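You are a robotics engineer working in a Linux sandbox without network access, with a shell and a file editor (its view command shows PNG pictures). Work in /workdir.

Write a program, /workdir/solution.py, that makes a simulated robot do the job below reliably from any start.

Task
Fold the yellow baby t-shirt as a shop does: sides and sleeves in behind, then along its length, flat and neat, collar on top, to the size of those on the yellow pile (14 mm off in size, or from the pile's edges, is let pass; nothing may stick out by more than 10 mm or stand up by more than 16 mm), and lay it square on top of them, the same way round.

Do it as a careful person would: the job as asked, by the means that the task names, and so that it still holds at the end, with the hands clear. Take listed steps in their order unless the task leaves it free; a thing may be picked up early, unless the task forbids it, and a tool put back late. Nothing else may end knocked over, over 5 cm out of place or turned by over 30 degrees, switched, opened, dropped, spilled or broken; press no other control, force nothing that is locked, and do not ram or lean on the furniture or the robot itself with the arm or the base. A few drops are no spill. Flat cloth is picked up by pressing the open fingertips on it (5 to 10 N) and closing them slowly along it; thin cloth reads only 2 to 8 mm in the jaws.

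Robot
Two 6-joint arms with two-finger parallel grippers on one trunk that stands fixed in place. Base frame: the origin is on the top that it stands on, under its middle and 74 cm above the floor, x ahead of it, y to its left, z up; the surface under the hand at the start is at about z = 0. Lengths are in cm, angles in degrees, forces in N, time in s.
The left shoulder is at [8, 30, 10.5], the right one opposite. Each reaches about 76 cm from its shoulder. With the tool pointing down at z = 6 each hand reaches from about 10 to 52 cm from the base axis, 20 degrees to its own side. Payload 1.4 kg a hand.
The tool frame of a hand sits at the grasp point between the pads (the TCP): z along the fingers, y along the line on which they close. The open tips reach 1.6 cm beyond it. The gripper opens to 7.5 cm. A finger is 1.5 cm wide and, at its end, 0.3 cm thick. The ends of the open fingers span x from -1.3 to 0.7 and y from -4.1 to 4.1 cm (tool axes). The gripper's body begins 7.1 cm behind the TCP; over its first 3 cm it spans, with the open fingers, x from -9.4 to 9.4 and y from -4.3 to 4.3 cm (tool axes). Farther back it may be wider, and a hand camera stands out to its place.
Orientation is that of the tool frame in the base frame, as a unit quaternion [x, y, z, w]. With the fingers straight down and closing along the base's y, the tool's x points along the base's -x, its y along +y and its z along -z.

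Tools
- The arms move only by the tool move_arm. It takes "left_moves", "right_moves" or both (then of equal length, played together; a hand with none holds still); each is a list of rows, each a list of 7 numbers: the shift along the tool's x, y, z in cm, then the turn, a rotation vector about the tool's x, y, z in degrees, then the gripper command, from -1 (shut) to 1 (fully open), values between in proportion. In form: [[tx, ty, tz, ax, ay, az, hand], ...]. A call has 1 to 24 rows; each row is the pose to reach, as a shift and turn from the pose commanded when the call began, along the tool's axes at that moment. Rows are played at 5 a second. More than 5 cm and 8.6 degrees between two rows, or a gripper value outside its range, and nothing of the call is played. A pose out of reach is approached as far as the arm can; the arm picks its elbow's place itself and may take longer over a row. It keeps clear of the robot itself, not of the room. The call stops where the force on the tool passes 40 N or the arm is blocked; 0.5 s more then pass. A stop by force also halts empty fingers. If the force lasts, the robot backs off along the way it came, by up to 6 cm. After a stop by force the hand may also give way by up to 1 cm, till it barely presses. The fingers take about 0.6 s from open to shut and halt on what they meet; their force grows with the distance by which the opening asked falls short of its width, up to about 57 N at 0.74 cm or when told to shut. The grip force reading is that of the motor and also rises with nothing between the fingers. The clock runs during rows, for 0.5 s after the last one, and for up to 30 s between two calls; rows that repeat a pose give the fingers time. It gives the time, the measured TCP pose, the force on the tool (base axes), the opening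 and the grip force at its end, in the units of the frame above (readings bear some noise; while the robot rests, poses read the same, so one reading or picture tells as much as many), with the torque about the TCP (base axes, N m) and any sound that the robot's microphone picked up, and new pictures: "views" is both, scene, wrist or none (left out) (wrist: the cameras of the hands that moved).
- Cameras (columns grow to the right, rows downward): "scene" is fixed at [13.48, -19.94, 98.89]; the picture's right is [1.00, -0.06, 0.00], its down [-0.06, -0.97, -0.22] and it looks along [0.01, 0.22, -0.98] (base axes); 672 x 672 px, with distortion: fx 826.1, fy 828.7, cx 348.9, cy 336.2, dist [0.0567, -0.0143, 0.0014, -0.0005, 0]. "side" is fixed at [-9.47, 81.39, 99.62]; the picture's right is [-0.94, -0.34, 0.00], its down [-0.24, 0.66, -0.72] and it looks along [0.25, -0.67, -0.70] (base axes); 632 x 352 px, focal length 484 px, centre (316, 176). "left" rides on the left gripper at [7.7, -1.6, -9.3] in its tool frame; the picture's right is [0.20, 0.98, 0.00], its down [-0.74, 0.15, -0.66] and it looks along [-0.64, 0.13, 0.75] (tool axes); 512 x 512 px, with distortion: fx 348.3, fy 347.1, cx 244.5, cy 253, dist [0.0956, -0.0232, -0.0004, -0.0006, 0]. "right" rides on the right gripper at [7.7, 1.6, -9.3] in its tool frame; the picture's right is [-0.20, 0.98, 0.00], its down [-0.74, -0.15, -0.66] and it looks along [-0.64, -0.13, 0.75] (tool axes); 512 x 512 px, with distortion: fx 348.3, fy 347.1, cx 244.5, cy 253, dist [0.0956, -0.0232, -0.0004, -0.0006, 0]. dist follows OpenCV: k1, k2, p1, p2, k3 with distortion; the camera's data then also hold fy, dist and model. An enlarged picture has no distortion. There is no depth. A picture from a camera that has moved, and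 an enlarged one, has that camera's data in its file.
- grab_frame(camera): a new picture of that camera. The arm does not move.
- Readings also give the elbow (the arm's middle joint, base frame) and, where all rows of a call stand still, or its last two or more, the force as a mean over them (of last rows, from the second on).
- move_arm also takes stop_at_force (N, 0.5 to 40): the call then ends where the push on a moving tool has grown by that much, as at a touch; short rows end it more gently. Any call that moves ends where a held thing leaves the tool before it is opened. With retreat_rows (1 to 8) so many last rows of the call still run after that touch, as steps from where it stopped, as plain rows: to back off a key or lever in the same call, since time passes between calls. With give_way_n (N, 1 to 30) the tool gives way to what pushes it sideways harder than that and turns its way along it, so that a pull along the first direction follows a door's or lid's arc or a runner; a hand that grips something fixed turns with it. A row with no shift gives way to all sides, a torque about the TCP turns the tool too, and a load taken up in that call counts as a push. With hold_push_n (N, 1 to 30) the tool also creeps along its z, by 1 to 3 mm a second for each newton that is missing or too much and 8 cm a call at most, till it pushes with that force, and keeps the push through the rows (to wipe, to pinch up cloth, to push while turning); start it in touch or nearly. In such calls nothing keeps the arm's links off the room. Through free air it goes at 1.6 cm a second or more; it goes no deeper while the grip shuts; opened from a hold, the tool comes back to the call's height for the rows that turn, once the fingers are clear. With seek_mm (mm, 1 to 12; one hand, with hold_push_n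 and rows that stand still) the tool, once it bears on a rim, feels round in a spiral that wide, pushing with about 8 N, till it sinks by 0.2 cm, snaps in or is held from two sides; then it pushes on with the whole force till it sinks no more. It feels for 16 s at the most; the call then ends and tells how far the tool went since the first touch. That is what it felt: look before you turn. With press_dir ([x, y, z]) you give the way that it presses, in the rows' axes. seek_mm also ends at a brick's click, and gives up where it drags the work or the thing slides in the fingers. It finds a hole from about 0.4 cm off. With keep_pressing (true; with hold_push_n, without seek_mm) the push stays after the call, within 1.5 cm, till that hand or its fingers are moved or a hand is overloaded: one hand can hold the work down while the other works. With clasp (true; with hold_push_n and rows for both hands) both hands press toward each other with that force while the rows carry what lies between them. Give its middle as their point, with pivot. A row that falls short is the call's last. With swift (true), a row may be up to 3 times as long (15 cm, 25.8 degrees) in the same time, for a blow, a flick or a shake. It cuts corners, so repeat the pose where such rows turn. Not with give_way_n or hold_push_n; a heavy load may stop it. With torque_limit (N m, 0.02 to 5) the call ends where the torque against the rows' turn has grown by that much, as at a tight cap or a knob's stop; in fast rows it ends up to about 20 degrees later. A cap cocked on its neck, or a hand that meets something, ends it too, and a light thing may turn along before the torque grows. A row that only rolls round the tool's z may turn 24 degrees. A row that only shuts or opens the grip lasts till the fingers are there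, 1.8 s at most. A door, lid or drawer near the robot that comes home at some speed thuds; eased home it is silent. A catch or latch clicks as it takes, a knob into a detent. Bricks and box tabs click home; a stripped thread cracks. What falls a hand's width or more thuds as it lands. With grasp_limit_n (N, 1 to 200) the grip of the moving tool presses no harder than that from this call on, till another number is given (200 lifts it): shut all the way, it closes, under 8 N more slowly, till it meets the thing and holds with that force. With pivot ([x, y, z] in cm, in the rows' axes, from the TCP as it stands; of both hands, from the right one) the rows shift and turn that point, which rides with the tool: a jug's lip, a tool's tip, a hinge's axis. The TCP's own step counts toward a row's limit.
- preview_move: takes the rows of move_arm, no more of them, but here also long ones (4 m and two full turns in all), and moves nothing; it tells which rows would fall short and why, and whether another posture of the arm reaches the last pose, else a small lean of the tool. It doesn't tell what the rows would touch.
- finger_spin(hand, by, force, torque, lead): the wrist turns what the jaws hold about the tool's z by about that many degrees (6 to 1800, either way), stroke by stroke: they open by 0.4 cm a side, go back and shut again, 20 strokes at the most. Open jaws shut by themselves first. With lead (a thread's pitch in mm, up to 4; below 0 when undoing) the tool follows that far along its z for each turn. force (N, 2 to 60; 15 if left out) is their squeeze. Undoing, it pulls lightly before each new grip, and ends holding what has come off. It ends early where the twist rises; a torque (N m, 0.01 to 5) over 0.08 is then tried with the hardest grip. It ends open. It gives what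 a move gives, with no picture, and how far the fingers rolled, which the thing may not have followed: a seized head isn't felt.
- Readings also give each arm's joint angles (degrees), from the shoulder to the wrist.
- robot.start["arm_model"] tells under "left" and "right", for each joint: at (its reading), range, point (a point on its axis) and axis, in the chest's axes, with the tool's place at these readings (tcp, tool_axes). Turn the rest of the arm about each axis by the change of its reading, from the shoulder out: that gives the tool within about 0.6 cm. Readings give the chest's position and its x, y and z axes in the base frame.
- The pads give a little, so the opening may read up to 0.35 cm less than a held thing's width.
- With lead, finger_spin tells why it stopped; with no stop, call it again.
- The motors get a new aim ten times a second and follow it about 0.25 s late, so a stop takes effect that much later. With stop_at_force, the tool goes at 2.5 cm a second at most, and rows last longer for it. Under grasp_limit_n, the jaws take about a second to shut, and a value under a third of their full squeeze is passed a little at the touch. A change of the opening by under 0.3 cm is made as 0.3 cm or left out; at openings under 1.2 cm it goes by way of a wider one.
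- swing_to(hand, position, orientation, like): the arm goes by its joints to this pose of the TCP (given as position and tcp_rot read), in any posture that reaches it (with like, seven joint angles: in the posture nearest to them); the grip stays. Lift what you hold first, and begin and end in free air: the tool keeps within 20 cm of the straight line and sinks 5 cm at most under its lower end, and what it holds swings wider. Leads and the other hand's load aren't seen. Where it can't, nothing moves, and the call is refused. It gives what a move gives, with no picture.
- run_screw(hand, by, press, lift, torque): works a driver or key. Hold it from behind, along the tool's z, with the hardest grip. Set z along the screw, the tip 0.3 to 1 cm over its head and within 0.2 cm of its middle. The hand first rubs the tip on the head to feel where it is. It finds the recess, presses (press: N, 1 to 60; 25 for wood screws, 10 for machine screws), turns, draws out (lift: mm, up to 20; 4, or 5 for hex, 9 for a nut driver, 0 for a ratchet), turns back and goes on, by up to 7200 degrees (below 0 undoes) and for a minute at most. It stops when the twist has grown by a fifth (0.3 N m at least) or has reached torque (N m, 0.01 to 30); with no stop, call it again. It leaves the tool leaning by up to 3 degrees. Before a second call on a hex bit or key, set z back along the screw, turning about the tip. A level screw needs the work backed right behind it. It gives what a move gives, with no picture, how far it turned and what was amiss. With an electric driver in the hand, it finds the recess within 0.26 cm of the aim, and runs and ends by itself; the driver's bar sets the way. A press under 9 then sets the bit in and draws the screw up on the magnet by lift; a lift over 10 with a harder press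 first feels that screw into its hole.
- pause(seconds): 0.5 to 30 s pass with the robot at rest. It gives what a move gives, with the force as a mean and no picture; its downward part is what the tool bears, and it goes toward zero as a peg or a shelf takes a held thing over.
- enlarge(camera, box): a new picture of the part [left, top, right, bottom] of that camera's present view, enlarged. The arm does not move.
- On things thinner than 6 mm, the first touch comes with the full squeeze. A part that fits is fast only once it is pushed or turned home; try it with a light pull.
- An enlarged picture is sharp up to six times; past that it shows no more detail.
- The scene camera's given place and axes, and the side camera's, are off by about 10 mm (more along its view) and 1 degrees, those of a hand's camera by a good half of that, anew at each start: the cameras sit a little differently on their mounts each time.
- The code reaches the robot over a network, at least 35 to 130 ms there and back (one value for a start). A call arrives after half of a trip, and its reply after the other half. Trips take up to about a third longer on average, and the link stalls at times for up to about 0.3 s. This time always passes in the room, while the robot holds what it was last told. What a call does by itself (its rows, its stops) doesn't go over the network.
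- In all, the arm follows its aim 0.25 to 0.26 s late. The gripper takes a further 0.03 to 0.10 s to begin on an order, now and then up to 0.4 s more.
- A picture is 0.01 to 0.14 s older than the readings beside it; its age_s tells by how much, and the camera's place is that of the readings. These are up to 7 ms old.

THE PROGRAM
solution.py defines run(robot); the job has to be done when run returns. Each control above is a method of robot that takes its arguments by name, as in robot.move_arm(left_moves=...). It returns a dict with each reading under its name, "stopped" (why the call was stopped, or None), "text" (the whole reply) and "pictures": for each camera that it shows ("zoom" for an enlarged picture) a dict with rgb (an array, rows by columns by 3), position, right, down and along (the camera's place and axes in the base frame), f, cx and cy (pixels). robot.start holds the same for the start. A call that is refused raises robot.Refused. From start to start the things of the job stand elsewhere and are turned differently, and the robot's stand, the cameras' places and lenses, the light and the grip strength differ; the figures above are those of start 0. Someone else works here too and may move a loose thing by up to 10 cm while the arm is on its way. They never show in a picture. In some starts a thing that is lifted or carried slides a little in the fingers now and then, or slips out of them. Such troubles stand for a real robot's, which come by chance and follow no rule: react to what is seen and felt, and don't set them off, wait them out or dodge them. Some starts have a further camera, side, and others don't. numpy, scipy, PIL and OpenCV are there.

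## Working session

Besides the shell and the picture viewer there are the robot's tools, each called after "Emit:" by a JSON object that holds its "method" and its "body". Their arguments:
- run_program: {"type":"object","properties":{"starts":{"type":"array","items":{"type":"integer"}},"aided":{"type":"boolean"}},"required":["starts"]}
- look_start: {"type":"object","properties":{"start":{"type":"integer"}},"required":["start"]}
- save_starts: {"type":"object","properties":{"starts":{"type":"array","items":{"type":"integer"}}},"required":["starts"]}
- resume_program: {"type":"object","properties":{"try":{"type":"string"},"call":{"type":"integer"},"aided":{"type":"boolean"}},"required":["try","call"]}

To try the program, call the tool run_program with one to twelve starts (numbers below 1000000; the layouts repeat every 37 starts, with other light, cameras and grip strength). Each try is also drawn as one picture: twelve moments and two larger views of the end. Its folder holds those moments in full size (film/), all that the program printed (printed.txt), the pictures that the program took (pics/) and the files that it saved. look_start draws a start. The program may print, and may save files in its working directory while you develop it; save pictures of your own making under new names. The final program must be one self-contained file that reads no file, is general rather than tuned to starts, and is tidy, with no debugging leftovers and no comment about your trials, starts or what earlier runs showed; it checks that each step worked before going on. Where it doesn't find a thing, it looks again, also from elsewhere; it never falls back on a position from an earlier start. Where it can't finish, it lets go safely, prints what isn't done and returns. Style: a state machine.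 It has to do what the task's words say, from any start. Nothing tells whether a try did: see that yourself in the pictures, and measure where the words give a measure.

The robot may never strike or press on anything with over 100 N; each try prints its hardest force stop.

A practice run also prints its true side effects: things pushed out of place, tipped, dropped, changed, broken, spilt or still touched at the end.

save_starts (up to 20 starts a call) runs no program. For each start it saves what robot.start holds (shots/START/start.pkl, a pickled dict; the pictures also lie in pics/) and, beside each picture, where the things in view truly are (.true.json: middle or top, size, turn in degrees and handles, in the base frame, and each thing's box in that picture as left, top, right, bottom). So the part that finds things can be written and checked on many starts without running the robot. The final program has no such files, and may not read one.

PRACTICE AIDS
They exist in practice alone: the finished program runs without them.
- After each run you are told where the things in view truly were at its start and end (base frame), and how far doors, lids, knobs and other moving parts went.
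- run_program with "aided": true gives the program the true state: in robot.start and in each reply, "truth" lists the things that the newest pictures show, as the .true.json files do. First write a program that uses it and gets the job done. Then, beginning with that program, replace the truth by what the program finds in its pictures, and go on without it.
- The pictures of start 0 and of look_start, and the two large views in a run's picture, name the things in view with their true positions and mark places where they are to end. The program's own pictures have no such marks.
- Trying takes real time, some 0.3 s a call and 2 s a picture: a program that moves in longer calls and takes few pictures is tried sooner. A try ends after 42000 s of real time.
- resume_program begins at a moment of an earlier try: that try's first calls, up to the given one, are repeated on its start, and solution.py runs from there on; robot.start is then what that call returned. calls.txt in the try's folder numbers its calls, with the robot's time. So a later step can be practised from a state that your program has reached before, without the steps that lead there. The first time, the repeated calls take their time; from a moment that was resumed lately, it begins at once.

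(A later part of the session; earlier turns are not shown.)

```bash
cd /workdir && cat src/job.py
```

```text
from hands import *

# ---------------------------------------------------------------- the job

SHIRT_LENGTH = 33.8
FLAT = Pattern(("hem", (0, 0), (12.5, 0)), ("side", (12.5, 0), (12.9, 19.7)), ("sleeve", (12.9, 19.7), (16.3, 19.3)),
               ("sleeve", (16.3, 19.3), (20.1, 25.2)), ("sleeve", (20.1, 25.2), (13.2, 29.6)),
               ("shoulder", (13.2, 29.6), (6.2, 32.1)), ("collar", (6.2, 32.1), (4.4, SHIRT_LENGTH)),
               ("collar", (4.4, SHIRT_LENGTH), (0, 32.8)))
BODY_ONLY = Pattern(("hem", (0, 0), (12.5, 0)), ("side", (12.5, 0), (12.8, 14)))
STRIP = Pattern(("hem", (0, 0), (8, 0)), ("side", (8, 0), (8, 31)), ("shoulder", (8, 31), (6.2, 32.1)),
                ("collar", (6.2, 32.1), (4.4, SHIRT_LENGTH)), ("collar", (4.4, SHIRT_LENGTH), (0, 32.8)))
FOLDED = Pattern(("crease", (0, -8.3), (6.5, -8.1)), ("side", (6.9, -7.4), (7.8, 5.6)),
                 ("shoulder", (7.6, 5.9), (4.4, 8.3)), ("neck", (4.4, 8.3), (0, 7.3)))
PACKET = Pattern(("crease", (0, -8.6), (7.6, -8.6)), ("side", (8, -8), (8, 6)), ("hem", (7.6, 7), (0, 7.8)))
PRINT_PLACE = (.6, -4.4)
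PACKET_HEIGHT = 2
SIDE_CREASE, HALF_WIDTH, HEM_SHORT, COLLAR_BEYOND, LEAN = 9.2, 8, 1.6, 4.3, 55
NEAR = np.arange(-30, 31, 10)
PATS = [(across * (-1) ** row, along) for row, along in enumerate((0, -3.3, -6.3, 3, 5.5)) for across in (2.7, -2.7)]
TOP_PATS = [(across * (-1) ** row, along) for row, along in enumerate((-1, -4, -7, 2, 5)) for across in (2.4, -2.4)]
HEM_PATH = ((26, 22, HOLD, 16), (34, 37, LOOSE, 16), (34, 36.9, LOOSE, .2), (42, 37, LOOSE, 8), (42, 36.9, LOOSE, .1),
            (32, 29.5, LOOSE, 8), (21, 19, HOLD, 8), (11, 9, HOLD, 12), (4, 3.2, HOLD, 12))
SIDE_PATS = [(6.8, along) for along in (17, 22, 27)] + [(0, 27), (0, 23)] + [(-6.8, along) for along in (27, 22, 17)]
GRIP_BELOW, END_SLOPE, REST, SINK, AHEAD = 4.2, 16, 1.2, .8, 10
SEARCH_PLACES = [(x, y) for x in (22, 40) for y in (0, 22, -22)]


def folded_shirt(shapes, within=1):
    """The frame of a shop-folded shirt on top of a pile, and the share of its outline that shows."""
    found = [(0, None)]
    for shape in shapes[:3]:
        shape = shape.top()
        duck = shape.print_frame()
        if duck is None or shape.area > 400:
            continue
        for turn in (0, 90, 180, 270):
            frame = FOLDED.fit(shape, duck.angle + turn + np.arange(-40, 41, 10))
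            share = FOLDED.share(shape, frame, within=within)
            if distance(frame.local(duck.origin), PRINT_PLACE) < 1 + within and share > .75:
                found.append((share * np.mean(~look_up(shape.hidden, frame.point(*FOLDED.points.T))), frame))
    return max(found, key=lambda f: f[0])[::-1]


def reach_across(frame):
    """Half the extent of a pile along y."""
    return np.abs([frame.left[1], frame.up[1]]) @ PILE_HALF


class Job(Hands):
    """Each state looks, acts and returns the next state; None ends the job."""

    def __init__(self, robot):
        super().__init__(robot)
        self.home = self.place = self.edge = self.shape = self.frame = None
        self.open_sides, self.toward_robot, self.pile_view = [], False, None

    @property
    def loaded(self):
        return self.pile_top > PILE_HEIGHT

    # -------- finding things

    def find_pile(self, just_moved=False):
        """Look for the pile from above, and with the hands' cameras if too little of it shows."""
        self.park()
        shapes = Map([self.scene()], self.pile_top - .4).shapes()
        frame, shown = folded_shirt(shapes, 1.8 if self.loaded else 1)
        if shown < .7:
            blobs = [s.centre for s in shapes if abs(s.centre[1]) > 15]
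            guesses = [f.origin for f in (frame, self.pile) if f] + sorted(blobs, key=lambda b: -abs(b[1]))[:1]
            frame = self.search_pile(guesses + [np.array([25, y]) for y in (48, -48, 32, -32)])
        if self.home is None:
            self.home = frame
        elif not just_moved and distance(frame.origin, self.pile.origin) > 3:
            self.home = Frame(self.home.origin + frame.origin - self.pile.origin,
                              self.home.angle + frame.angle - self.pile.angle)
        self.pile = frame

    def search_pile(self, guesses):
        for point in guesses:
            for _ in range(3):
                shapes = Map([self.overlook(point)], self.pile_top - .4).shapes()
                frame, _ = folded_shirt(shapes, 1.8 if self.loaded else 1)
                near = [s.centre for s in shapes if distance(s.centre, point) < 20]
                if frame and distance(frame.origin, point) < 3.5:
                    return frame
                if not near:
                    break
                point = frame.origin if frame else near[0]
        raise Trouble("the pile is not found")

    def find_shirt(self, height=CLOTH_HEIGHT):
        """Look from above, and with the hands' cameras wherever the shirt goes out of that picture."""
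        self.park()
        table = Map([self.scene().blank(self.pile, PILE_HALF + 1.2, PILE_HEIGHT)], height)
        looked = [self.pile.origin]
        while len(looked) < 6:
            shape = next(iter(table.shapes()), None)
            places = SEARCH_PLACES if shape is None else (shape.outline + 3 * shape.outward)[~shape.seen]
            places = np.array([p for p in places if p[0] > 12 and min(distance(p, q) for q in looked) > 11])
            if len(places) < (1 if shape is None else 8):
                break
            near = np.linalg.norm(places[:, None] - places, axis=-1) < 10
            looked.append(places[near[np.argmax(near.sum(1))]].mean(0))
            view = self.overlook(looked[-1]).blank(self.pile, PILE_HALF + 2, PILE_HEIGHT)
            table.add(view if shape is None else register(view, at(looked[-1], 0), shape, 22, 3)[0])
        if not table.shapes():
            raise Trouble("the shirt is not found")
        return table.shapes()[0]

    def from_above(self, height, beside=None, half=None):
        """The outline of the pile's top as a hand's camera sees it from straight above."""
        view = self.overlook(self.pile.origin)
        if beside is not None:
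            view.blank(beside, half + .8, 0)
        shapes = [s for s in Map([view], height).shapes() if distance(s.centre, self.pile.origin) < 8]
        if not shapes:
            raise Trouble("the pile is not where it was")
        return shapes[0]

    def move_pile(self, target, turn=0):
        """Slide the whole pile, by a way that keeps clear of the arms' feet, and look where it has got to."""
        pile, self.pile = self.pile, None
        (x, y), way = pile.origin, [pile.origin, target]
        if abs(y) > 15 > abs(target[1]):
            way[1:1] = np.array([(max(x, 24), np.clip(y, -38, 38)), (24, 26 * np.sign(y)), (18, 11 * np.sign(y))]
                                if target[0] < 23 else [(target[0] + 1, np.clip(y, -23, 23))])
        onward = unit(target - way[-2])
        way[-1:] = [target + 2.4 * onward, target - .3 * onward] if self.loaded else [target + 1.5 * onward]
        try:
            self.drag(way, PILE_HEIGHT - 1, turn * (1.2 if self.loaded else 1.5))
        finally:
            self.pile = Frame(target, pile.angle)
        self.find_pile(just_moved=True)

    # -------- states

    def survey(self):
        """Find the pile and choose where the shirt is to lie face down, making room for its sleeves."""
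        self.find_pile()
        self.toward_robot = self.home.up[0] < 0
        side = np.sign(self.pile.origin[1])
        room = abs(self.pile.origin[1]) - reach_across(self.pile)
        if room < 20.5:
            self.move_pile(self.pile.origin + [0, side * (23 - room)])
            return self.survey
        self.park()
        self.edge = min(Map([self.scene()], 0).far_edge(), 50)
        self.place = Frame((np.clip(self.edge - SHIRT_LENGTH - 2, 8, 10), side * min(room - 24, 0)), 0)
        return self.look_over

    def look_over(self):
        """Tell whether the shirt lies flat on its face, or with its hem straight and free, or neither."""
        shape = self.shape = self.find_shirt()
        face_up = shape.print_frame() is not None
        frame = self.frame = FLAT.fit(shape, NEAR, ("hem", "side", "shoulder", "collar"))
        shares = [FLAT.share(shape, frame, (edge,), sign, 1.5) for edge in ("hem", "side", "shoulder", "collar")
                  for sign in (1, -1)]
        sleeves = [shape.reach(frame, sign, 15, 32) for sign in (1, -1)]
        if shape.area > 700: self.log("NOTE flat", round(min(shares), 1), np.round(sleeves, 1), round(shape.area))
        if not face_up and min(shares) > .6 and min(sleeves) > 17.8:
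            self.open_sides = sorted(HANDS, key=lambda h: sleeves[HANDS.index(h)])
            return self.fold_side
        frame = self.frame = BODY_ONLY.fit(shape, 180 + NEAR)
        corners = shape.gaps(frame.point(np.array([12.2, -12.2]), np.zeros(2)))
        if shape.area > 420: self.log("NOTE rect", round(BODY_ONLY.share(shape, frame), 2), corners.round(1))
        if shape.area > 420 and BODY_ONLY.share(shape, frame) > .9 and corners.max() < 1.3:
            return self.turn_over
        return self.spread

    def spread(self):
        """Lift the shirt by its cuffs and lay it out face up, hem away from the robot, its collar part under it."""
        shape, middle = self.shape, np.array([27, self.place.origin[1]])
        front = shape.print_frame() or Frame(shape.centre, 180)
        cuffs, grips, paths = dict(zip(HANDS, shape.both_cuffs(front)[::-1])), {}, {}
        askew = wrap(90 - bearing(cuffs["left"][1] - cuffs["right"][1]))
        for hand, (_, corner, end, side) in cuffs.items():
            grip = grips[hand] = Grip(corner + 1.3 * end, side, 2.2)
            y, stop = middle[1] + 18.2 * SIDE[hand], min(self.edge, 45) - 23
            top, turn = np.array([stop + 14, y]), wrap(-90 * SIDE[hand] - grip.jaws)
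            jaws = grip.jaws + turn
            paths[hand] = grip.approach() + [
                Stop(at(grip.held, 5), grip.jaws, HOLD), Stop(at((grip.held + top) / 2, 15), jaws - turn / 2, LOOSE),
                Stop(at(top, 31), jaws, LOOSE), Stop((stop + 28, y, 30), jaws, LOOSE, speed=14),
                Stop((stop + 28, y, 29.9), jaws, LOOSE, speed=.2),
                Stop((stop + 13.8, y, 13), jaws, HOLD, speed=14), Stop((stop + 2.5, y, 3), jaws, HOLD, speed=14),
                Stop((stop, y, 1.3), jaws, HOLD, (0, -15 * SIDE[hand]), speed=12)]
            paths[hand] += leaving(paths[hand][-1], np.array([0, SIDE[hand]]))
        plan = self.plan(paths) if abs(askew) < 35 else None
        if plan is None or plan.clash > -.3 or plan.cost > 100:
            self.drag([shape.centre, middle], 0, np.clip(1.15 * askew, -130, 130))
        else:
            self.let_go(self.take(paths, grips, shape), 2.5)
        return self.look_over

    def turn_over(self):
        """Lift the shirt by its hem and lay it face down, drawing it toward the robot."""
        shape, body, grips, paths = self.shape, self.frame, {}, {}
        hem = np.array([shape.edge(body.point(across, 6), -body.up) for across in np.arange(-13, 13.1, .2)])
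        straight = hem[np.abs(body.local(hem)[:, 1]) < .8]
        for hand in HANDS:
            end = straight[np.argmax(SIDE[hand] * straight[:, 1])] - 1.3 * body.side(hand) * body.left
            grips[hand] = Grip(shape.edge(end + 3 * body.up, -body.up), body.up)
        half = distance(grips["left"].point, grips["right"].point) / 2 + 1.3
        for hand, grip in grips.items():
            across, jaws = SIDE[hand] * half, grip.jaws + wrap(-body.angle, 180)
            paths[hand] = grip.approach() + [Stop(at(grip.held + body.up, 7), grip.jaws, HOLD, speed=16)] + [
                Stop(at(self.place.point(across, along), height), jaws, firm, speed=speed)
                for along, height, firm, speed in HEM_PATH]
            paths[hand].append(Stop(at(self.place.point(across - .3 * SIDE[hand], 1), 1.2), jaws, HOLD, (10, 0), 10))
            paths[hand] += leaving(paths[hand][-1], -self.place.up)
        self.let_go(self.take(paths, grips, shape))
        return self.look_over

    def flip(self, hand, point, crease, rise, ahead=0, swing=0):
        """Take a point of a side's edge and lay it over a crease along the shirt."""
        frame = self.frame
        grip, (across, along) = Grip(point, -SIDE[hand] * frame.left), frame.local(point)
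        target = frame.point(2 * SIDE[hand] * crease - across, along + ahead)
        way = unit(target - point)
        path = grip.approach() + arc(point + .8 * way, target - .8 * way, grip.jaws, rise, 1, swing * frame.up, 15)
        self.let_go(self.take({hand: path + leaving(path[-1], way)}, {hand: grip}, self.shape))

    def fold_side(self):
        """Fold one side and its sleeve onto the back, by the cuff."""
        hand, crease = self.open_sides[0], SIDE_CREASE
        if len(self.open_sides) == 1:
            crease += np.clip(HALF_WIDTH - self.shape.reach(self.frame, -SIDE[hand], 16, 28), -1, 1)
        self.flip(hand, self.shape.farthest(SIDE[hand] * self.frame.left), crease, 1.1, ahead=2.2, swing=-3.3)
        self.open_sides.pop(0)
        return self.check_sides

    def check_sides(self):
        """Measure how far the folded sides reach."""
        shape = self.shape = self.find_shirt(.7)
        if self.open_sides:
            self.frame = FLAT.fit(shape, NEAR, ("hem", "side", "shoulder", "collar"), SIDE[self.open_sides[0]])
        else:
            self.frame = STRIP.fit(shape, NEAR)
        for hand in set(HANDS) - set(self.open_sides):
            self.log("NOTE", hand[0], np.round([shape.reach(self.frame, SIDE[hand], a, a + 5) for a in (0, 8, 16, 21, 26)], 1))
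        return self.fold_side if self.open_sides else self.press_sides

    def press_sides(self):
        """Pat the side folds and the sleeves down, so that they keep their place."""
        self.pat(self.frame, SIDE_PATS, 0, 2.6)
        return self.fold_length

    def fold_length(self):
        """Take the hem by both sides and lay it on the shoulders."""
        shape = self.shape = self.find_shirt(.7)
        strip = STRIP.fit(shape, NEAR)
        top = strip.local(shape.outline)[:, 1].max()
        grips, paths = side_scoops(shape, strip, 2, 1.8), {}
        half = distance(grips["left"].shut, grips["right"].shut) / 2
        for hand, grip in grips.items():
            end = strip.point(SIDE[hand] * min(half, 6.4), top - HEM_SHORT - 2)
            paths[hand] = grip.approach(2.5) + [Stop(at(grip.shut, 1), grip.jaws, STEADY, grip.lean, speed=9)]
            paths[hand] += arc(grip.shut, end, grip.jaws, .6, 2.6, lean=LEAN * grip.inward, roll=180 * SIDE[hand])
            paths[hand] += leaving(paths[hand][-1], -2.2 * grip.inward)
        self.let_go(self.take(paths, grips, shape, thin=False))
        self.frame = strip.shifted(0, top - PILE_HALF[1])
        return self.press

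    def find_packet(self):
        """The frame in the middle of the folded shirt, and its half sizes."""
        shape = self.shape = self.find_shirt(PACKET_HEIGHT - .5)
        frame = PACKET.fit(shape, self.frame.angle + np.arange(-40, 41, 10))
        outline = frame.local(shape.outline)
        low, high = outline.min(0), outline.max(0)
        self.frame = frame.shifted(*(low + high) / 2)
        self.log("NOTE K", (high - low).round(1), round(self.frame.angle))
        return self.frame, (high - low) / 2

    def press(self):
        """Pat the folds down."""
        packet, _ = self.find_packet()
        self.pat(packet, PATS, 0, WIDE)
        return self.turn_packet

    def stations(self):
        """Where the folded shirt and the pile are to lie, in line and crease to crease, for turning it over."""
        side = np.sign(self.home.origin[1])
        if self.toward_robot:
            return Frame((37, -9 * side), 0), Frame((18, 0), 180)
        return Frame((17.5, 0), 180), Frame((37.5, 0), 0)

    def turn_packet(self):
        """Slide the folded shirt to its station."""
        packet, goal = self.find_packet()[0], self.stations()[0]
        turn = wrap(goal.angle - packet.angle)
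        if abs(turn) < 8 and distance(packet.origin, goal.origin) < 2:
            return self.fetch_pile
        if abs(turn) > 100:
            turn, goal = turn / 2, Frame((28, 0), 0)
        self.drag([packet.origin, goal.origin], .2, 1.05 * turn)
        self.frame = Frame(goal.origin, packet.angle + turn)
        return self.turn_packet

    def fetch_pile(self):
        """Slide the pile to its station."""
        self.find_pile()
        goal = self.stations()[1]
        turn = wrap(goal.angle - self.pile.angle, 180)
        if distance(self.pile.origin, goal.origin) < 2 and abs(turn) < 7:
            return self.stack
        self.move_pile(goal.origin, turn)
        return self.fetch_pile

    def stack(self):
        """Lift the folded shirt by its shoulders and hem together, and turn it over onto the pile."""
        packet, half = self.find_packet()
        self.pile_view = FOLDED.fit(self.from_above(PILE_HEIGHT - .6, packet, half), self.pile.angle + np.arange(-5, 6, 5))
        self.log("NOTE V", self.pile.local(self.pile_view.origin).round(1), round(wrap(self.pile_view.angle - self.pile.angle), 1))
        if distance(self.pile_view.origin, self.pile.origin) > 3:
            return self.fetch_pile
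        self.park()
        goal = self.pile.shifted(0, 0, wrap(packet.angle - self.pile.angle) - wrap(packet.angle - self.pile.angle, 180))
        grips, paths = side_scoops(self.shape, packet, half[1] - GRIP_BELOW, 3, FLIP_SKEW), {}
        slopes = [90 - SCOOP_LEAN, 15 if self.toward_robot else -10, -END_SLOPE]
        for hand, grip in grips.items():
            across, along = packet.local(grip.shut)
            drop, top = along + half[1], PILE_HEIGHT + REST
            lift = [(packet, drop * heading(raised) + [-half[1], 1], raised, 12) for raised in (0, 30, 60)]
            carry = [(packet, (-half[1] + 1, top + drop), 90, 12), (goal, (half[1] - .5, top + drop), 90, 10)]
            lay = [(goal, drop * heading(raised) + [half[1], top - SINK * np.sin(np.radians(raised))], min(raised + AHEAD, 180), 7)
                   for raised in (100, 120, 140, 160, 180)]
            paths[hand] = grip.approach(2.5) + [
                tipped(frame, across, *place, raised, np.interp(raised, [0, 90, 180], slopes), speed)
                for frame, place, raised, speed in lift + carry + lay]
            paths[hand] += leaving(paths[hand][-1], -3.5 * unit(paths[hand][-1].lean))
        self.let_go(self.take(paths, grips, self.shape, thin=False), 2.2)
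        self.pile_top = PILE_HEIGHT + PACKET_HEIGHT
        return self.smooth

    def smooth(self):
        """Draw the front smooth and pat it down."""
        self.stretch(self.pile, [(0, along) for along in (3, 0, -3.5, -6.5)], PILE_HEIGHT + .2)
        self.pat(self.pile, TOP_PATS, PILE_HEIGHT + .1, WIDE)
        return self.square_up

    def square_up(self):
        """Measure the shirt against the pile under it, and inch it over where it lies off."""
        self.park()
        shape = self.from_above(PILE_HEIGHT + 1.2)
        outline = self.pile_view.local(shape.outline[shape.seen])
        low, high = outline.min(0), outline.max(0)
        self.log("NOTE Q", low.round(1), high.round(1))
        return self.put_back

    def put_back(self):
        """Slide the pile back to its place."""
        turn = wrap(self.home.angle - self.pile.angle)
        if distance(self.pile.origin, self.home.origin) < 2 and abs(turn) < 15:
            self.park()
            return None
        self.move_pile(self.home.origin, turn)
        return self.put_back
```

```bash
cd /workdir && cat src/vision.py
```

```text
from motion import *

# ---------------------------------------------------------------- pictures

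UNSEEN, TABLE, CLOTH, OTHER_THING, GREY = range(5)
FINGER_POINT = np.array([.6, .15, 1.6])
SIGHTED_POINT = np.array([-.18, 0, -.12])
USUAL_ERRORS = np.array([.7, .7, .7, 3.5, 1.3, 1.3, .15, .15, .15])
CLOTH_HEIGHT = .4


def colour_labels(rgb):
    """Sort pixels by their hue, with the wood of the table as the colour reference."""
    smooth = cv2.GaussianBlur(rgb.astype(np.float32), (0, 0), 1)
    red, green, blue = np.log(smooth + 4).transpose(2, 0, 1)
    cold, warm = green - red, green - blue
    dim = smooth.max(2) < .42 * np.percentile(smooth.max(2), 75)
    off_wood = cold + .45 * warm + .075
    wood = ~dim & (cold < -.1) & (warm > .1) & (warm < .55) & (np.abs(off_wood) < .13)
    wood_warm = .3
    if wood.mean() > .05:
        off_wood, wood_warm = off_wood - np.median(off_wood[wood]), np.median(warm[wood])
    labels = np.full(cold.shape, OTHER_THING, np.uint8)
    labels[(warm > .05) & (off_wood > -.08) & ((off_wood < .065) | (cold < -.14))] = TABLE
    labels[(np.hypot(cold, warm) < .13) | dim] = GREY
    labels[(warm > .37 + wood_warm / 2) & (off_wood > .1) & (cold < -.06) & (smooth.max(2) > 30)] = CLOTH
    return labels


class View:
    """A picture with its camera."""

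    def __init__(self, picture):
        self.rgb, self.position = picture["rgb"], np.array(picture["position"], float)
        self.axes = np.array([picture["right"], picture["down"], picture["along"]], float)
        self.lens = np.array([[picture["f"], 0, picture["cx"]], [0, picture.get("fy", picture["f"]), picture["cy"]],
                              [0, 0, 1]], float)
        self.dist = np.array(picture.get("dist", np.zeros(5)), float)
        self.labels = colour_labels(self.rgb)

    def moved(self, change, pivot=None):
        """The view with its camera shifted (cm) and turned (degrees) about a point."""
        other, turn = copy.copy(self), Rotation.from_rotvec(change[3:], degrees=True)
        pivot = self.position if pivot is None else pivot
        other.position, other.axes = pivot + turn.apply(self.position - pivot) + change[:3], turn.apply(self.axes)
        return other

    def blank(self, frame, half, height):
        """Leave out what a box standing on the table covers in the picture."""
        steps = np.linspace(-1, 1, 9)
        across, along, up = (a.ravel() for a in np.meshgrid(steps * half[0], steps * half[1], (0, height)))
        points = np.c_[frame.point(across, along), up]
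        points = points[(points - self.position) @ self.axes[2] > 2]
        if len(points):
            hull = cv2.convexHull(np.clip(self.pixels(points), -2000, 2000).astype(np.int32))
            cv2.fillConvexPoly(self.labels, hull, GREY)
        return self

    def blank_balls(self, centres, radii):
        for centre, radius in zip(centres, radii):
            depth = (centre - self.position) @ self.axes[2]
            if depth > radius:
                cv2.circle(self.labels, np.clip(self.pixels(centre), -5000, 5000).astype(int).tolist(),
                           int(self.lens[0, 0] * radius / depth), GREY, -1)

    def sees(self, points):
        pixels = self.pixels(points)
        return np.all((pixels > 0) & (pixels < self.rgb.shape[1::-1]))

    def pixels(self, points):
        local = (points - self.position) @ self.axes.T
        flat = local[..., :2] / np.maximum(local[..., 2:], 1e-3)
        square = np.minimum((flat ** 2).sum(-1, keepdims=True), 2)
        flat = flat * (1 + self.dist[0] * square + self.dist[1] * square ** 2)
        return flat * np.diag(self.lens)[:2] + self.lens[:2, 2]

    def rays(self, pixels):
        flat = cv2.undistortPoints(np.array(pixels, float).reshape(-1, 1, 2), self.lens, self.dist)[:, 0]
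        return np.c_[flat, np.ones(len(flat))]

    def ground(self, rays, height):
        """Where rays meet a level plane."""
        rays = rays @ self.axes
        return self.position[:2] + rays[:, :2] * (height - self.position[2]) / np.minimum(rays[:, 2:], -.05)


def footprint():
    """Points and outward normals on the outlines of the robot's pole foot and arm plates."""
    marks = [(*at(5.2 * way - [.1, 0], .6), *way) for way in heading(np.arange(-110, 111, 10))]
    for sign in (1, -1):
        for end in (9.96, -9.96):
            marks += [(6 + x, sign * 30 + end, .2, 0, np.sign(end)) for x in np.linspace(-2.5, 2.5, 9)]
            marks += [(6 + 3.4 * x, sign * 30 + share * end, .2, x, 0)
                      for x in (1, -1) for share in np.linspace(.55, .9, 6)]
    marks = np.array(marks)
    return marks[:, :3], np.c_[marks[:, 3:], np.zeros(len(marks))]


class Calibration:
    """The scene camera's true place, told by where the robot's own feet show in its picture."""

    def __init__(self, picture):
        given = View(picture)
        grey = ndimage.binary_closing(given.labels == GREY, iterations=4, border_value=1)
        self.gap = np.where(grey, .5 - ndimage.distance_transform_edt(grey), ndimage.distance_transform_edt(~grey) - .5)
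        marks, normals = footprint()
        shifts = np.stack(np.meshgrid(*[np.arange(-6, 6.1, .3)] * 2, [0]), -1).reshape(-1, 1, 3)

        def on_edge(view, points):
            return (self.gaps(view, points + .8 * normals) > 0) & (self.gaps(view, points - .8 * normals) < 0)

        self.change = np.r_[shifts[np.argmax(on_edge(given, marks - shifts).sum(1)), 0], 0, 0, 0]
        for _ in range(3):
            shown = marks[on_edge(given.moved(self.change), marks)]
            self.change = optimize.least_squares(lambda change: np.r_[
                np.arcsinh(self.gaps(given.moved(change), shown)) / 2, change / [1.2, 1.2, 3, 1.2, 1.2, 1.2]],
                self.change).x

    def gaps(self, view, points):
        """Pixels from the edge of something grey, below zero on it."""
        pixels = np.moveaxis(view.pixels(points)[..., ::-1], -1, 0)
        return ndimage.map_coordinates(self.gap, pixels, order=1)

    def view(self, picture):
        return View(picture).moved(self.change)


def sighted_tip(view, empty, tip, fingers):
    """The point of the shut fingers in a scene picture: the foremost pixels that are darker than without the hand."""
    expected = view.pixels(tip)
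    way = unit(expected - view.pixels(tip - fingers))
    now, before = (cv2.GaussianBlur(v.rgb[..., 0].astype(np.float32), (0, 0), .6) for v in (view, empty))
    dark = np.argwhere(ndimage.binary_opening(now < .55 * before))[:, ::-1]
    dark = dark[np.linalg.norm(dark - expected, axis=1) < 50]
    if len(dark) < 50:
        return None
    behind = (dark @ way).max() - dark @ way
    point = dark[behind < 1].mean(0)
    middle = dark[(behind < 5) & (np.linalg.norm(dark - point, axis=1) < 16)].mean(0)
    return middle + way * ((point - middle) @ way)


def arm_errors(model, view, joints, pixels):
    """The errors of an arm that best explain where its fingertips were sighted, and how many sightings agree."""
    def misses(errors):
        tips, rotations = model.with_errors(errors).forward(joints)
        return (view.pixels(tips + rotations.apply(SIGHTED_POINT)) - pixels) / 2

    errors = optimize.least_squares(lambda e: np.r_[np.arcsinh(misses(e).ravel()), e / USUAL_ERRORS], np.zeros(9)).x
    return errors, np.sum(np.linalg.norm(misses(errors), axis=1) < 3)


def fingertip_pixel(view, expected):
    """The point of the dark finger that reaches up into a wrist picture near the expected pixel."""
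    left, top = np.maximum(np.round(expected).astype(int) - [45, 45], 0)
    patch = cv2.GaussianBlur(view.rgb[top:top + 130, left:left + 90].max(2), (0, 0), 1)
    dark = patch < (np.percentile(patch[:40], 30) + np.percentile(patch[90:], 15)) / 2
    parts = ndimage.label(dark)[0]
    rows, columns = np.nonzero(parts == np.argmax(np.bincount(parts[-1], minlength=2)[1:]) + 1)
    if len(rows) < 400 or rows.min() < 3:
        return None
    return np.array([left + columns[rows <= rows.min() + 2].mean(), top + rows.min()])


def mount_error(view, position, rotation, opening):
    """How far a wrist camera sits from its given place, in its own axes, told by the fingertips."""
    tips = position + rotation.apply((FINGER_POINT + [0, opening / 2, 0]) * [[1, 1, 1], [1, -1, 1]])
    seen = [fingertip_pixel(view, pixel) for pixel in view.pixels(tips)]
    if any(pixel is None for pixel in seen):
        return None
    fit = optimize.least_squares(lambda shift: np.r_[
        (view.pixels(tips - shift @ view.axes) - seen).ravel() / 2, shift / .6], np.zeros(3))
    return fit.x if fit.cost < 15 else None


# ---------------------------------------------------------------- the table from above

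CELL = .2
GRID = np.stack(np.meshgrid(np.arange(-8, 64, CELL), np.arange(-68, 68, CELL), indexing="ij"), -1)


def cells(points):
    return np.moveaxis((np.asarray(points)[..., :2] - GRID[0, 0]) / CELL, -1, 0)


def look_up(grid, points, order=0):
    return ndimage.map_coordinates(grid, cells(points), order=order, mode="nearest")


def disc(radius):
    return cv2.getStructuringElement(cv2.MORPH_ELLIPSE, (2 * round(radius / CELL) + 1,) * 2)


def grown(mask, radius):
    return cv2.dilate(mask.astype(np.uint8), disc(radius)) > 0


def shrunk(mask, radius):
    return ~grown(~mask, radius)


class Map:
    """Labels and colours on a level plane; each view fills in what is still hidden."""

    def __init__(self, views, height=CLOTH_HEIGHT):
        self.height, self.labels = height, np.full(GRID.shape[:2], UNSEEN, np.uint8)
        self.rgb, self.view = np.zeros((*GRID.shape[:2], 3), np.uint8), views[0]
        for view in views:
            self.add(view)

    def add(self, view):
        points = np.dstack([GRID, np.full(GRID.shape[:2], self.height)])
        pixels = view.pixels(points).astype(np.float32)
        labels = cv2.remap(view.labels, pixels, None, cv2.INTER_NEAREST)
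        labels[np.linalg.norm(GRID - view.position[:2], axis=-1) > 2.2 * (view.position[2] - self.height)] = UNSEEN
        hidden = grown(shrunk(np.isin(self.labels, (UNSEEN, GREY)), 2.5), 3)
        fill = (self.labels == UNSEEN) | (hidden & ~np.isin(labels, (UNSEEN, GREY)))
        self.labels[fill] = labels[fill]
        self.rgb[fill] = cv2.remap(view.rgb, pixels, None, cv2.INTER_LINEAR)[fill]

    def far_edge(self):
        """How far ahead the table is seen to end; endless where the picture ends first."""
        middle = self.labels[:, np.abs(GRID[0, :, 1]) < 20]
        seen, top = (middle != UNSEEN).mean(1), np.isin(middle, (TABLE, CLOTH)).mean(1)
        beyond = (GRID[:, 0, 0] > 35) & (seen > .2) & (top < .3 * seen)
        return GRID[np.argmax(beyond), 0, 0] if beyond.any() else np.inf

    def shapes(self):
        """The pieces of yellow cloth, largest first; a print on them counts as cloth."""
        cloth = grown(shrunk(self.labels == CLOTH, .2), .2)
        plain = grown(shrunk((self.labels == TABLE) & ~grown(cloth, .2), .4), .6)
        if not cloth.any():
            return []
        plain |= self.rgb.max(2) < .6 * np.median(self.rgb.max(2)[cloth])
        parts, count = ndimage.label(~plain & ~cloth)
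        small = np.bincount(parts.ravel()) * CELL ** 2 < 70
        prints = small[parts] & shrunk(grown(cloth, 4), 4)
        parts, count = ndimage.label(ndimage.binary_fill_holes(cloth | grown(shrunk(prints, .2), .4) & ~plain))
        areas = np.bincount(parts.ravel()) * CELL ** 2
        return [Shape(parts == i, self) for i in np.argsort(-areas[1:]) + 1 if areas[i] > 60]


class Shape:
    """One piece of cloth on a map."""

    def __init__(self, mask, table):
        self.mask, self.map = mask, table
        self.area, self.centre = mask.sum() * CELL ** 2, GRID[mask].mean(0)
        self.gap = cv2.GaussianBlur(CELL * np.where(mask, .5 - ndimage.distance_transform_edt(mask),
                                                    ndimage.distance_transform_edt(~mask) - .5), (0, 0), 1)
        contour = max(cv2.findContours(mask.astype(np.uint8), cv2.RETR_EXTERNAL, cv2.CHAIN_APPROX_NONE)[0], key=len)
        ring = ndimage.gaussian_filter1d(GRID[contour[:, 0, 1], contour[:, 0, 0]], 1.5, axis=0, mode="wrap")
        along = np.r_[0, np.cumsum(np.linalg.norm(np.diff(ring, axis=0), axis=1))]
        ring = np.array([np.interp(np.arange(0, along[-1], .25), along, column) for column in ring.T]).T
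        tangent = bearing(np.roll(ring, -2, 0) - np.roll(ring, 2, 0))
        self.outward = heading(tangent - 90)
        self.outline = ring + CELL / 2 * self.outward
        self.hidden = grown(shrunk(np.isin(table.labels, (UNSEEN, GREY)) & ~mask, .6), 1.2)
        self.seen = ~look_up(self.hidden, self.outline)

    def gaps(self, points):
        """Distance outside the outline; below zero inside."""
        return look_up(self.gap, points, 1)

    def farthest(self, direction):
        return self.outline[np.argmax(self.outline @ direction)]

    def edge(self, start, direction):
        """Where a line from inside leaves the cloth."""
        line = start + np.arange(0, 30, .05)[:, None] * direction
        inside = np.flatnonzero(self.gaps(line) < 0)
        return line[inside[-1] if len(inside) else 0]

    def reach(self, frame, sign, low, high):
        """How far out the cloth goes to one side of a frame, between two places along it."""
        across, along = frame.local(self.outline).T
        return (sign * across[(along > low) & (along < high)]).max(initial=0)

    def top(self):
        """The top of a stack, without the sides that the camera sees below it."""
        eye = self.map.view.position
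        foot = GRID + (eye[:2] - GRID) * (self.map.height - 1) / (eye[2] - 1)
        mask = self.mask & look_up(self.mask | self.hidden, foot)
        return Shape(mask, self.map) if mask.sum() > .3 * self.mask.sum() else self

    def print_frame(self):
        """Where the print shows, and which way is up by it: the duck sits above blue waves."""
        red, green, blue = np.log(self.map.rgb + 4.).transpose(2, 0, 1)
        spots = shrunk(self.mask, .4) & (green > np.median(green[self.mask]) - .5)
        pale = spots & (green - blue < .45 * np.median((green - blue)[self.mask]))
        white = shrunk(pale & (green > np.median(green[self.mask]) + .08), .2)
        waves = pale & (green < np.median(green[self.mask]) + .05) & (red - green < .04) & ~grown(white, .6)
        if white.sum() * CELL ** 2 < .5:
            return None
        centre = GRID[white].mean(0)
        below = GRID[waves].mean(0) if waves.sum() * CELL ** 2 > .3 else self.centre
        return Frame(centre, bearing(centre - below))

    def straight_run(self, start, step, longest=10):
        """How far the outline goes on straight from one of its points."""
        points = np.take(self.outline, start + step * np.arange(2, 4 * longest + 1), axis=0, mode="wrap")
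        for count in range(4, len(points)):
            if np.abs((points[:count] - points[0]) @ heading(bearing(points[count] - points[0]) + 90)).max() > .5:
                break
        return (count + 2) / 4

    def cuffs(self):
        """Corners with a stitch line along a short end and a long straight side: (score, corner, end, side)."""
        ring, shade = self.outline, np.log(self.map.rgb[..., :2].sum(2) + 10.)
        bend = wrap(bearing(np.roll(ring, -6, 0) - ring) - bearing(ring - np.roll(ring, 6, 0)))
        found = []
        for i in np.flatnonzero((bend == ndimage.maximum_filter1d(bend, 11, mode="wrap")) & (bend > 40) & self.seen):
            for step in (1, -1):
                end, side = (unit(ring[(i + far) % len(ring)] - ring[(i + near) % len(ring)])
                             for near, far in ((2 * step, 9 * step), (-2 * step, -14 * step)))
                inward = heading(bearing(end) + 90 * step)
                depths, runs = np.meshgrid(np.arange(.5, 2.6, .1), np.arange(.4, 2.2, .2))
                valley = 0
                for skew in (-.25, 0, .25):
                    spots = (ring[(i + 2 * step) % len(ring)] + runs[..., None] * end
                             + (depths + skew * (runs - 1.3))[..., None] * inward)
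                    profile = look_up(shade, spots, 1)
                    dips = np.minimum(profile[:, :-8], profile[:, 8:]) - profile[:, 4:-4]
                    valley = max(valley, np.percentile(dips, 25, axis=0).max())
                score = ((.2 + min(valley / .06, 1)) * (min(self.straight_run(i, -step), 8) / 8) ** 2
                         * (1 if self.straight_run(i, step) < 9 else .3) * (1 if abs(end @ side) < .6 else .3))
                found.append((score, ring[i], end, side))
        return found

    def both_cuffs(self, frame):
        """The likeliest cuff far out on each side of a frame, its left one first."""
        found, pair = self.cuffs(), []
        for sign in (1, -1):
            widest = (sign * frame.local(self.outline)[:, 0]).max()
            pair.append(max(found, key=lambda c: (c[0] + .1) * np.exp((sign * frame.local(c[1])[0] - widest) / 4)))
        return pair


# ---------------------------------------------------------------- fitting outlines

class Pattern:
    """A symmetric outline, from named edges of its left half that run from the hem to the collar."""

    def __init__(self, *edges):
        points, normals, names = [], [], []
        for name, start, end in edges:
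            count = max(2, round(distance(start, end) / .8))
            points += list(np.linspace(start, end, 2 * count + 1)[1::2])
            normals += [heading(bearing(np.subtract(end, start)) - 90)] * count
            names += [name] * count
        self.points, self.normals = (np.vstack([half, np.multiply(half, [-1, 1])]) for half in (points, normals))
        self.names = np.array(names * 2)

    def misses(self, shape, frame):
        """How far each point of the pattern lies outside the cloth."""
        return shape.gaps(frame.point(*self.points.T))

    def fit(self, shape, angles=np.arange(0, 360, 10), trusted=None, side=0):
        """The frame in which the pattern, or its trusted edges, best matches the cloth."""
        use = np.isin(self.names, trusted or self.names) & (side * self.points[:, 0] >= -5)
        points, normals = self.points[use], self.normals[use]
        shifts = np.stack(np.meshgrid(*[np.arange(-12, 12.1, 1.2)] * 2), -1).reshape(-1, 1, 2)
        trials = []
        for angle in angles:
            frame = Frame(shape.centre, angle)
            frame = Frame(frame.point(*-self.points.mean(0)), angle)
            outer, inner = (frame.point(*(points + depth * normals)[::2].T) + shifts for depth in (1, -1))
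            miss = np.abs(look_up(shape.gap, outer) - 1) + np.abs(look_up(shape.gap, inner) + 1)
            cost = np.where(look_up(shape.hidden, outer), 2, np.minimum(miss, 4)).mean(1)
            trials.append((cost.min(), *(frame.origin + shifts[np.argmin(cost), 0]), angle))

        def misses(pose):
            spots = Frame(pose[:2], pose[2]).point(*points.T)
            return np.r_[np.where(look_up(shape.hidden, spots), .6, shape.gaps(spots)), (pose - guess) / 30]

        fits = []
        for _, *guess in sorted(trials)[:3]:
            pose = np.array(guess)
            for scale in (1, .4):
                fit = optimize.least_squares(misses, pose, loss="cauchy", f_scale=scale, x_scale=[1, 1, 4])
                pose = fit.x
            fits.append((fit.cost, *pose))
        _, x, y, angle = min(fits)
        return Frame((x, y), angle)

    def share(self, shape, frame, names=None, side=0, within=1.3):
        """The share of the visible points of some edges that lie on the outline."""
        use = np.isin(self.names, names or self.names) & (side * self.points[:, 0] >= 0)
        use &= ~look_up(shape.hidden, frame.point(*self.points.T))
        return np.mean(np.abs(self.misses(shape, frame)[use]) < within) if use.any() else 0


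def register(view, tip, shape, reach, search):
    """Lay a wrist view over a shape: the corrected view, its shift at the fingertips, and how well it fits."""
    height = shape.map.height
    cloth = ndimage.binary_fill_holes(cv2.morphologyEx((view.labels == CLOTH).astype(np.uint8), cv2.MORPH_OPEN,
                                                       np.ones((5, 5), np.uint8)))
    bare = cv2.erode(((view.labels != GREY) & ~cloth).astype(np.uint8), np.ones((7, 7), np.uint8)) > 0
    edge = cloth & ~ndimage.binary_erosion(cloth, border_value=1) & ndimage.binary_dilation(bare, iterations=7)
    lattice = np.zeros_like(cloth)
    lattice[4::9, 4::9] = True

    def rays_of(mask, every=1):
        pixels = np.argwhere(mask)[::every, ::-1]
        rays = view.rays(pixels) if len(pixels) else np.zeros((0, 3))
        return rays[np.linalg.norm(view.ground(rays, height) - tip[:2], axis=1) < reach]

    edges, inside, outside = rays_of(edge, 3), rays_of(cloth & lattice), rays_of(bare & lattice)
    if len(edges) < 20:
        return view, np.zeros(2), 0
    shifts = np.stack(np.meshgrid(*[np.arange(-search, search + .1, .5)] * 2), -1).reshape(-1, 1, 2)
    cost = .01 * (shifts[:, 0] ** 2).sum(1) / search
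    for rays, low, high, sign in ((edges, -1.5, 1.5, 1), (inside, 0, 1.5, 1), (outside, -1.5, 0, 1)):
        if len(rays):
            spots = view.ground(rays, height) + shifts
            miss = np.abs(np.clip(look_up(shape.gap, spots), low, high))
            cost = cost + np.where(look_up(shape.hidden, spots), .4 * (low < 0 < high), miss).mean(1)
    change = np.r_[shifts[np.argmin(cost), 0], 0, 0, 0, 0]
    guess, spread = change.copy(), np.array([1, 1, .4, 3, 3, 3])
    edges = edges[~look_up(shape.hidden, view.moved(change, tip).ground(edges, height))]
    if len(edges) < 20:
        return view, np.zeros(2), 0
    weights = np.sqrt(40 / len(edges))

    def misses(change):
        return shape.gaps(view.moved(change, tip).ground(edges, height))

    for scale in (.8, .3):
        change = optimize.least_squares(lambda c: np.r_[
            weights * np.sign(misses(c)) * np.sqrt(np.log1p((misses(c) / scale) ** 2)), (c - guess) / spread],
            change, x_scale=spread).x
    return view.moved(change, tip), change[:2], np.mean(np.abs(misses(change)) < .4)
```

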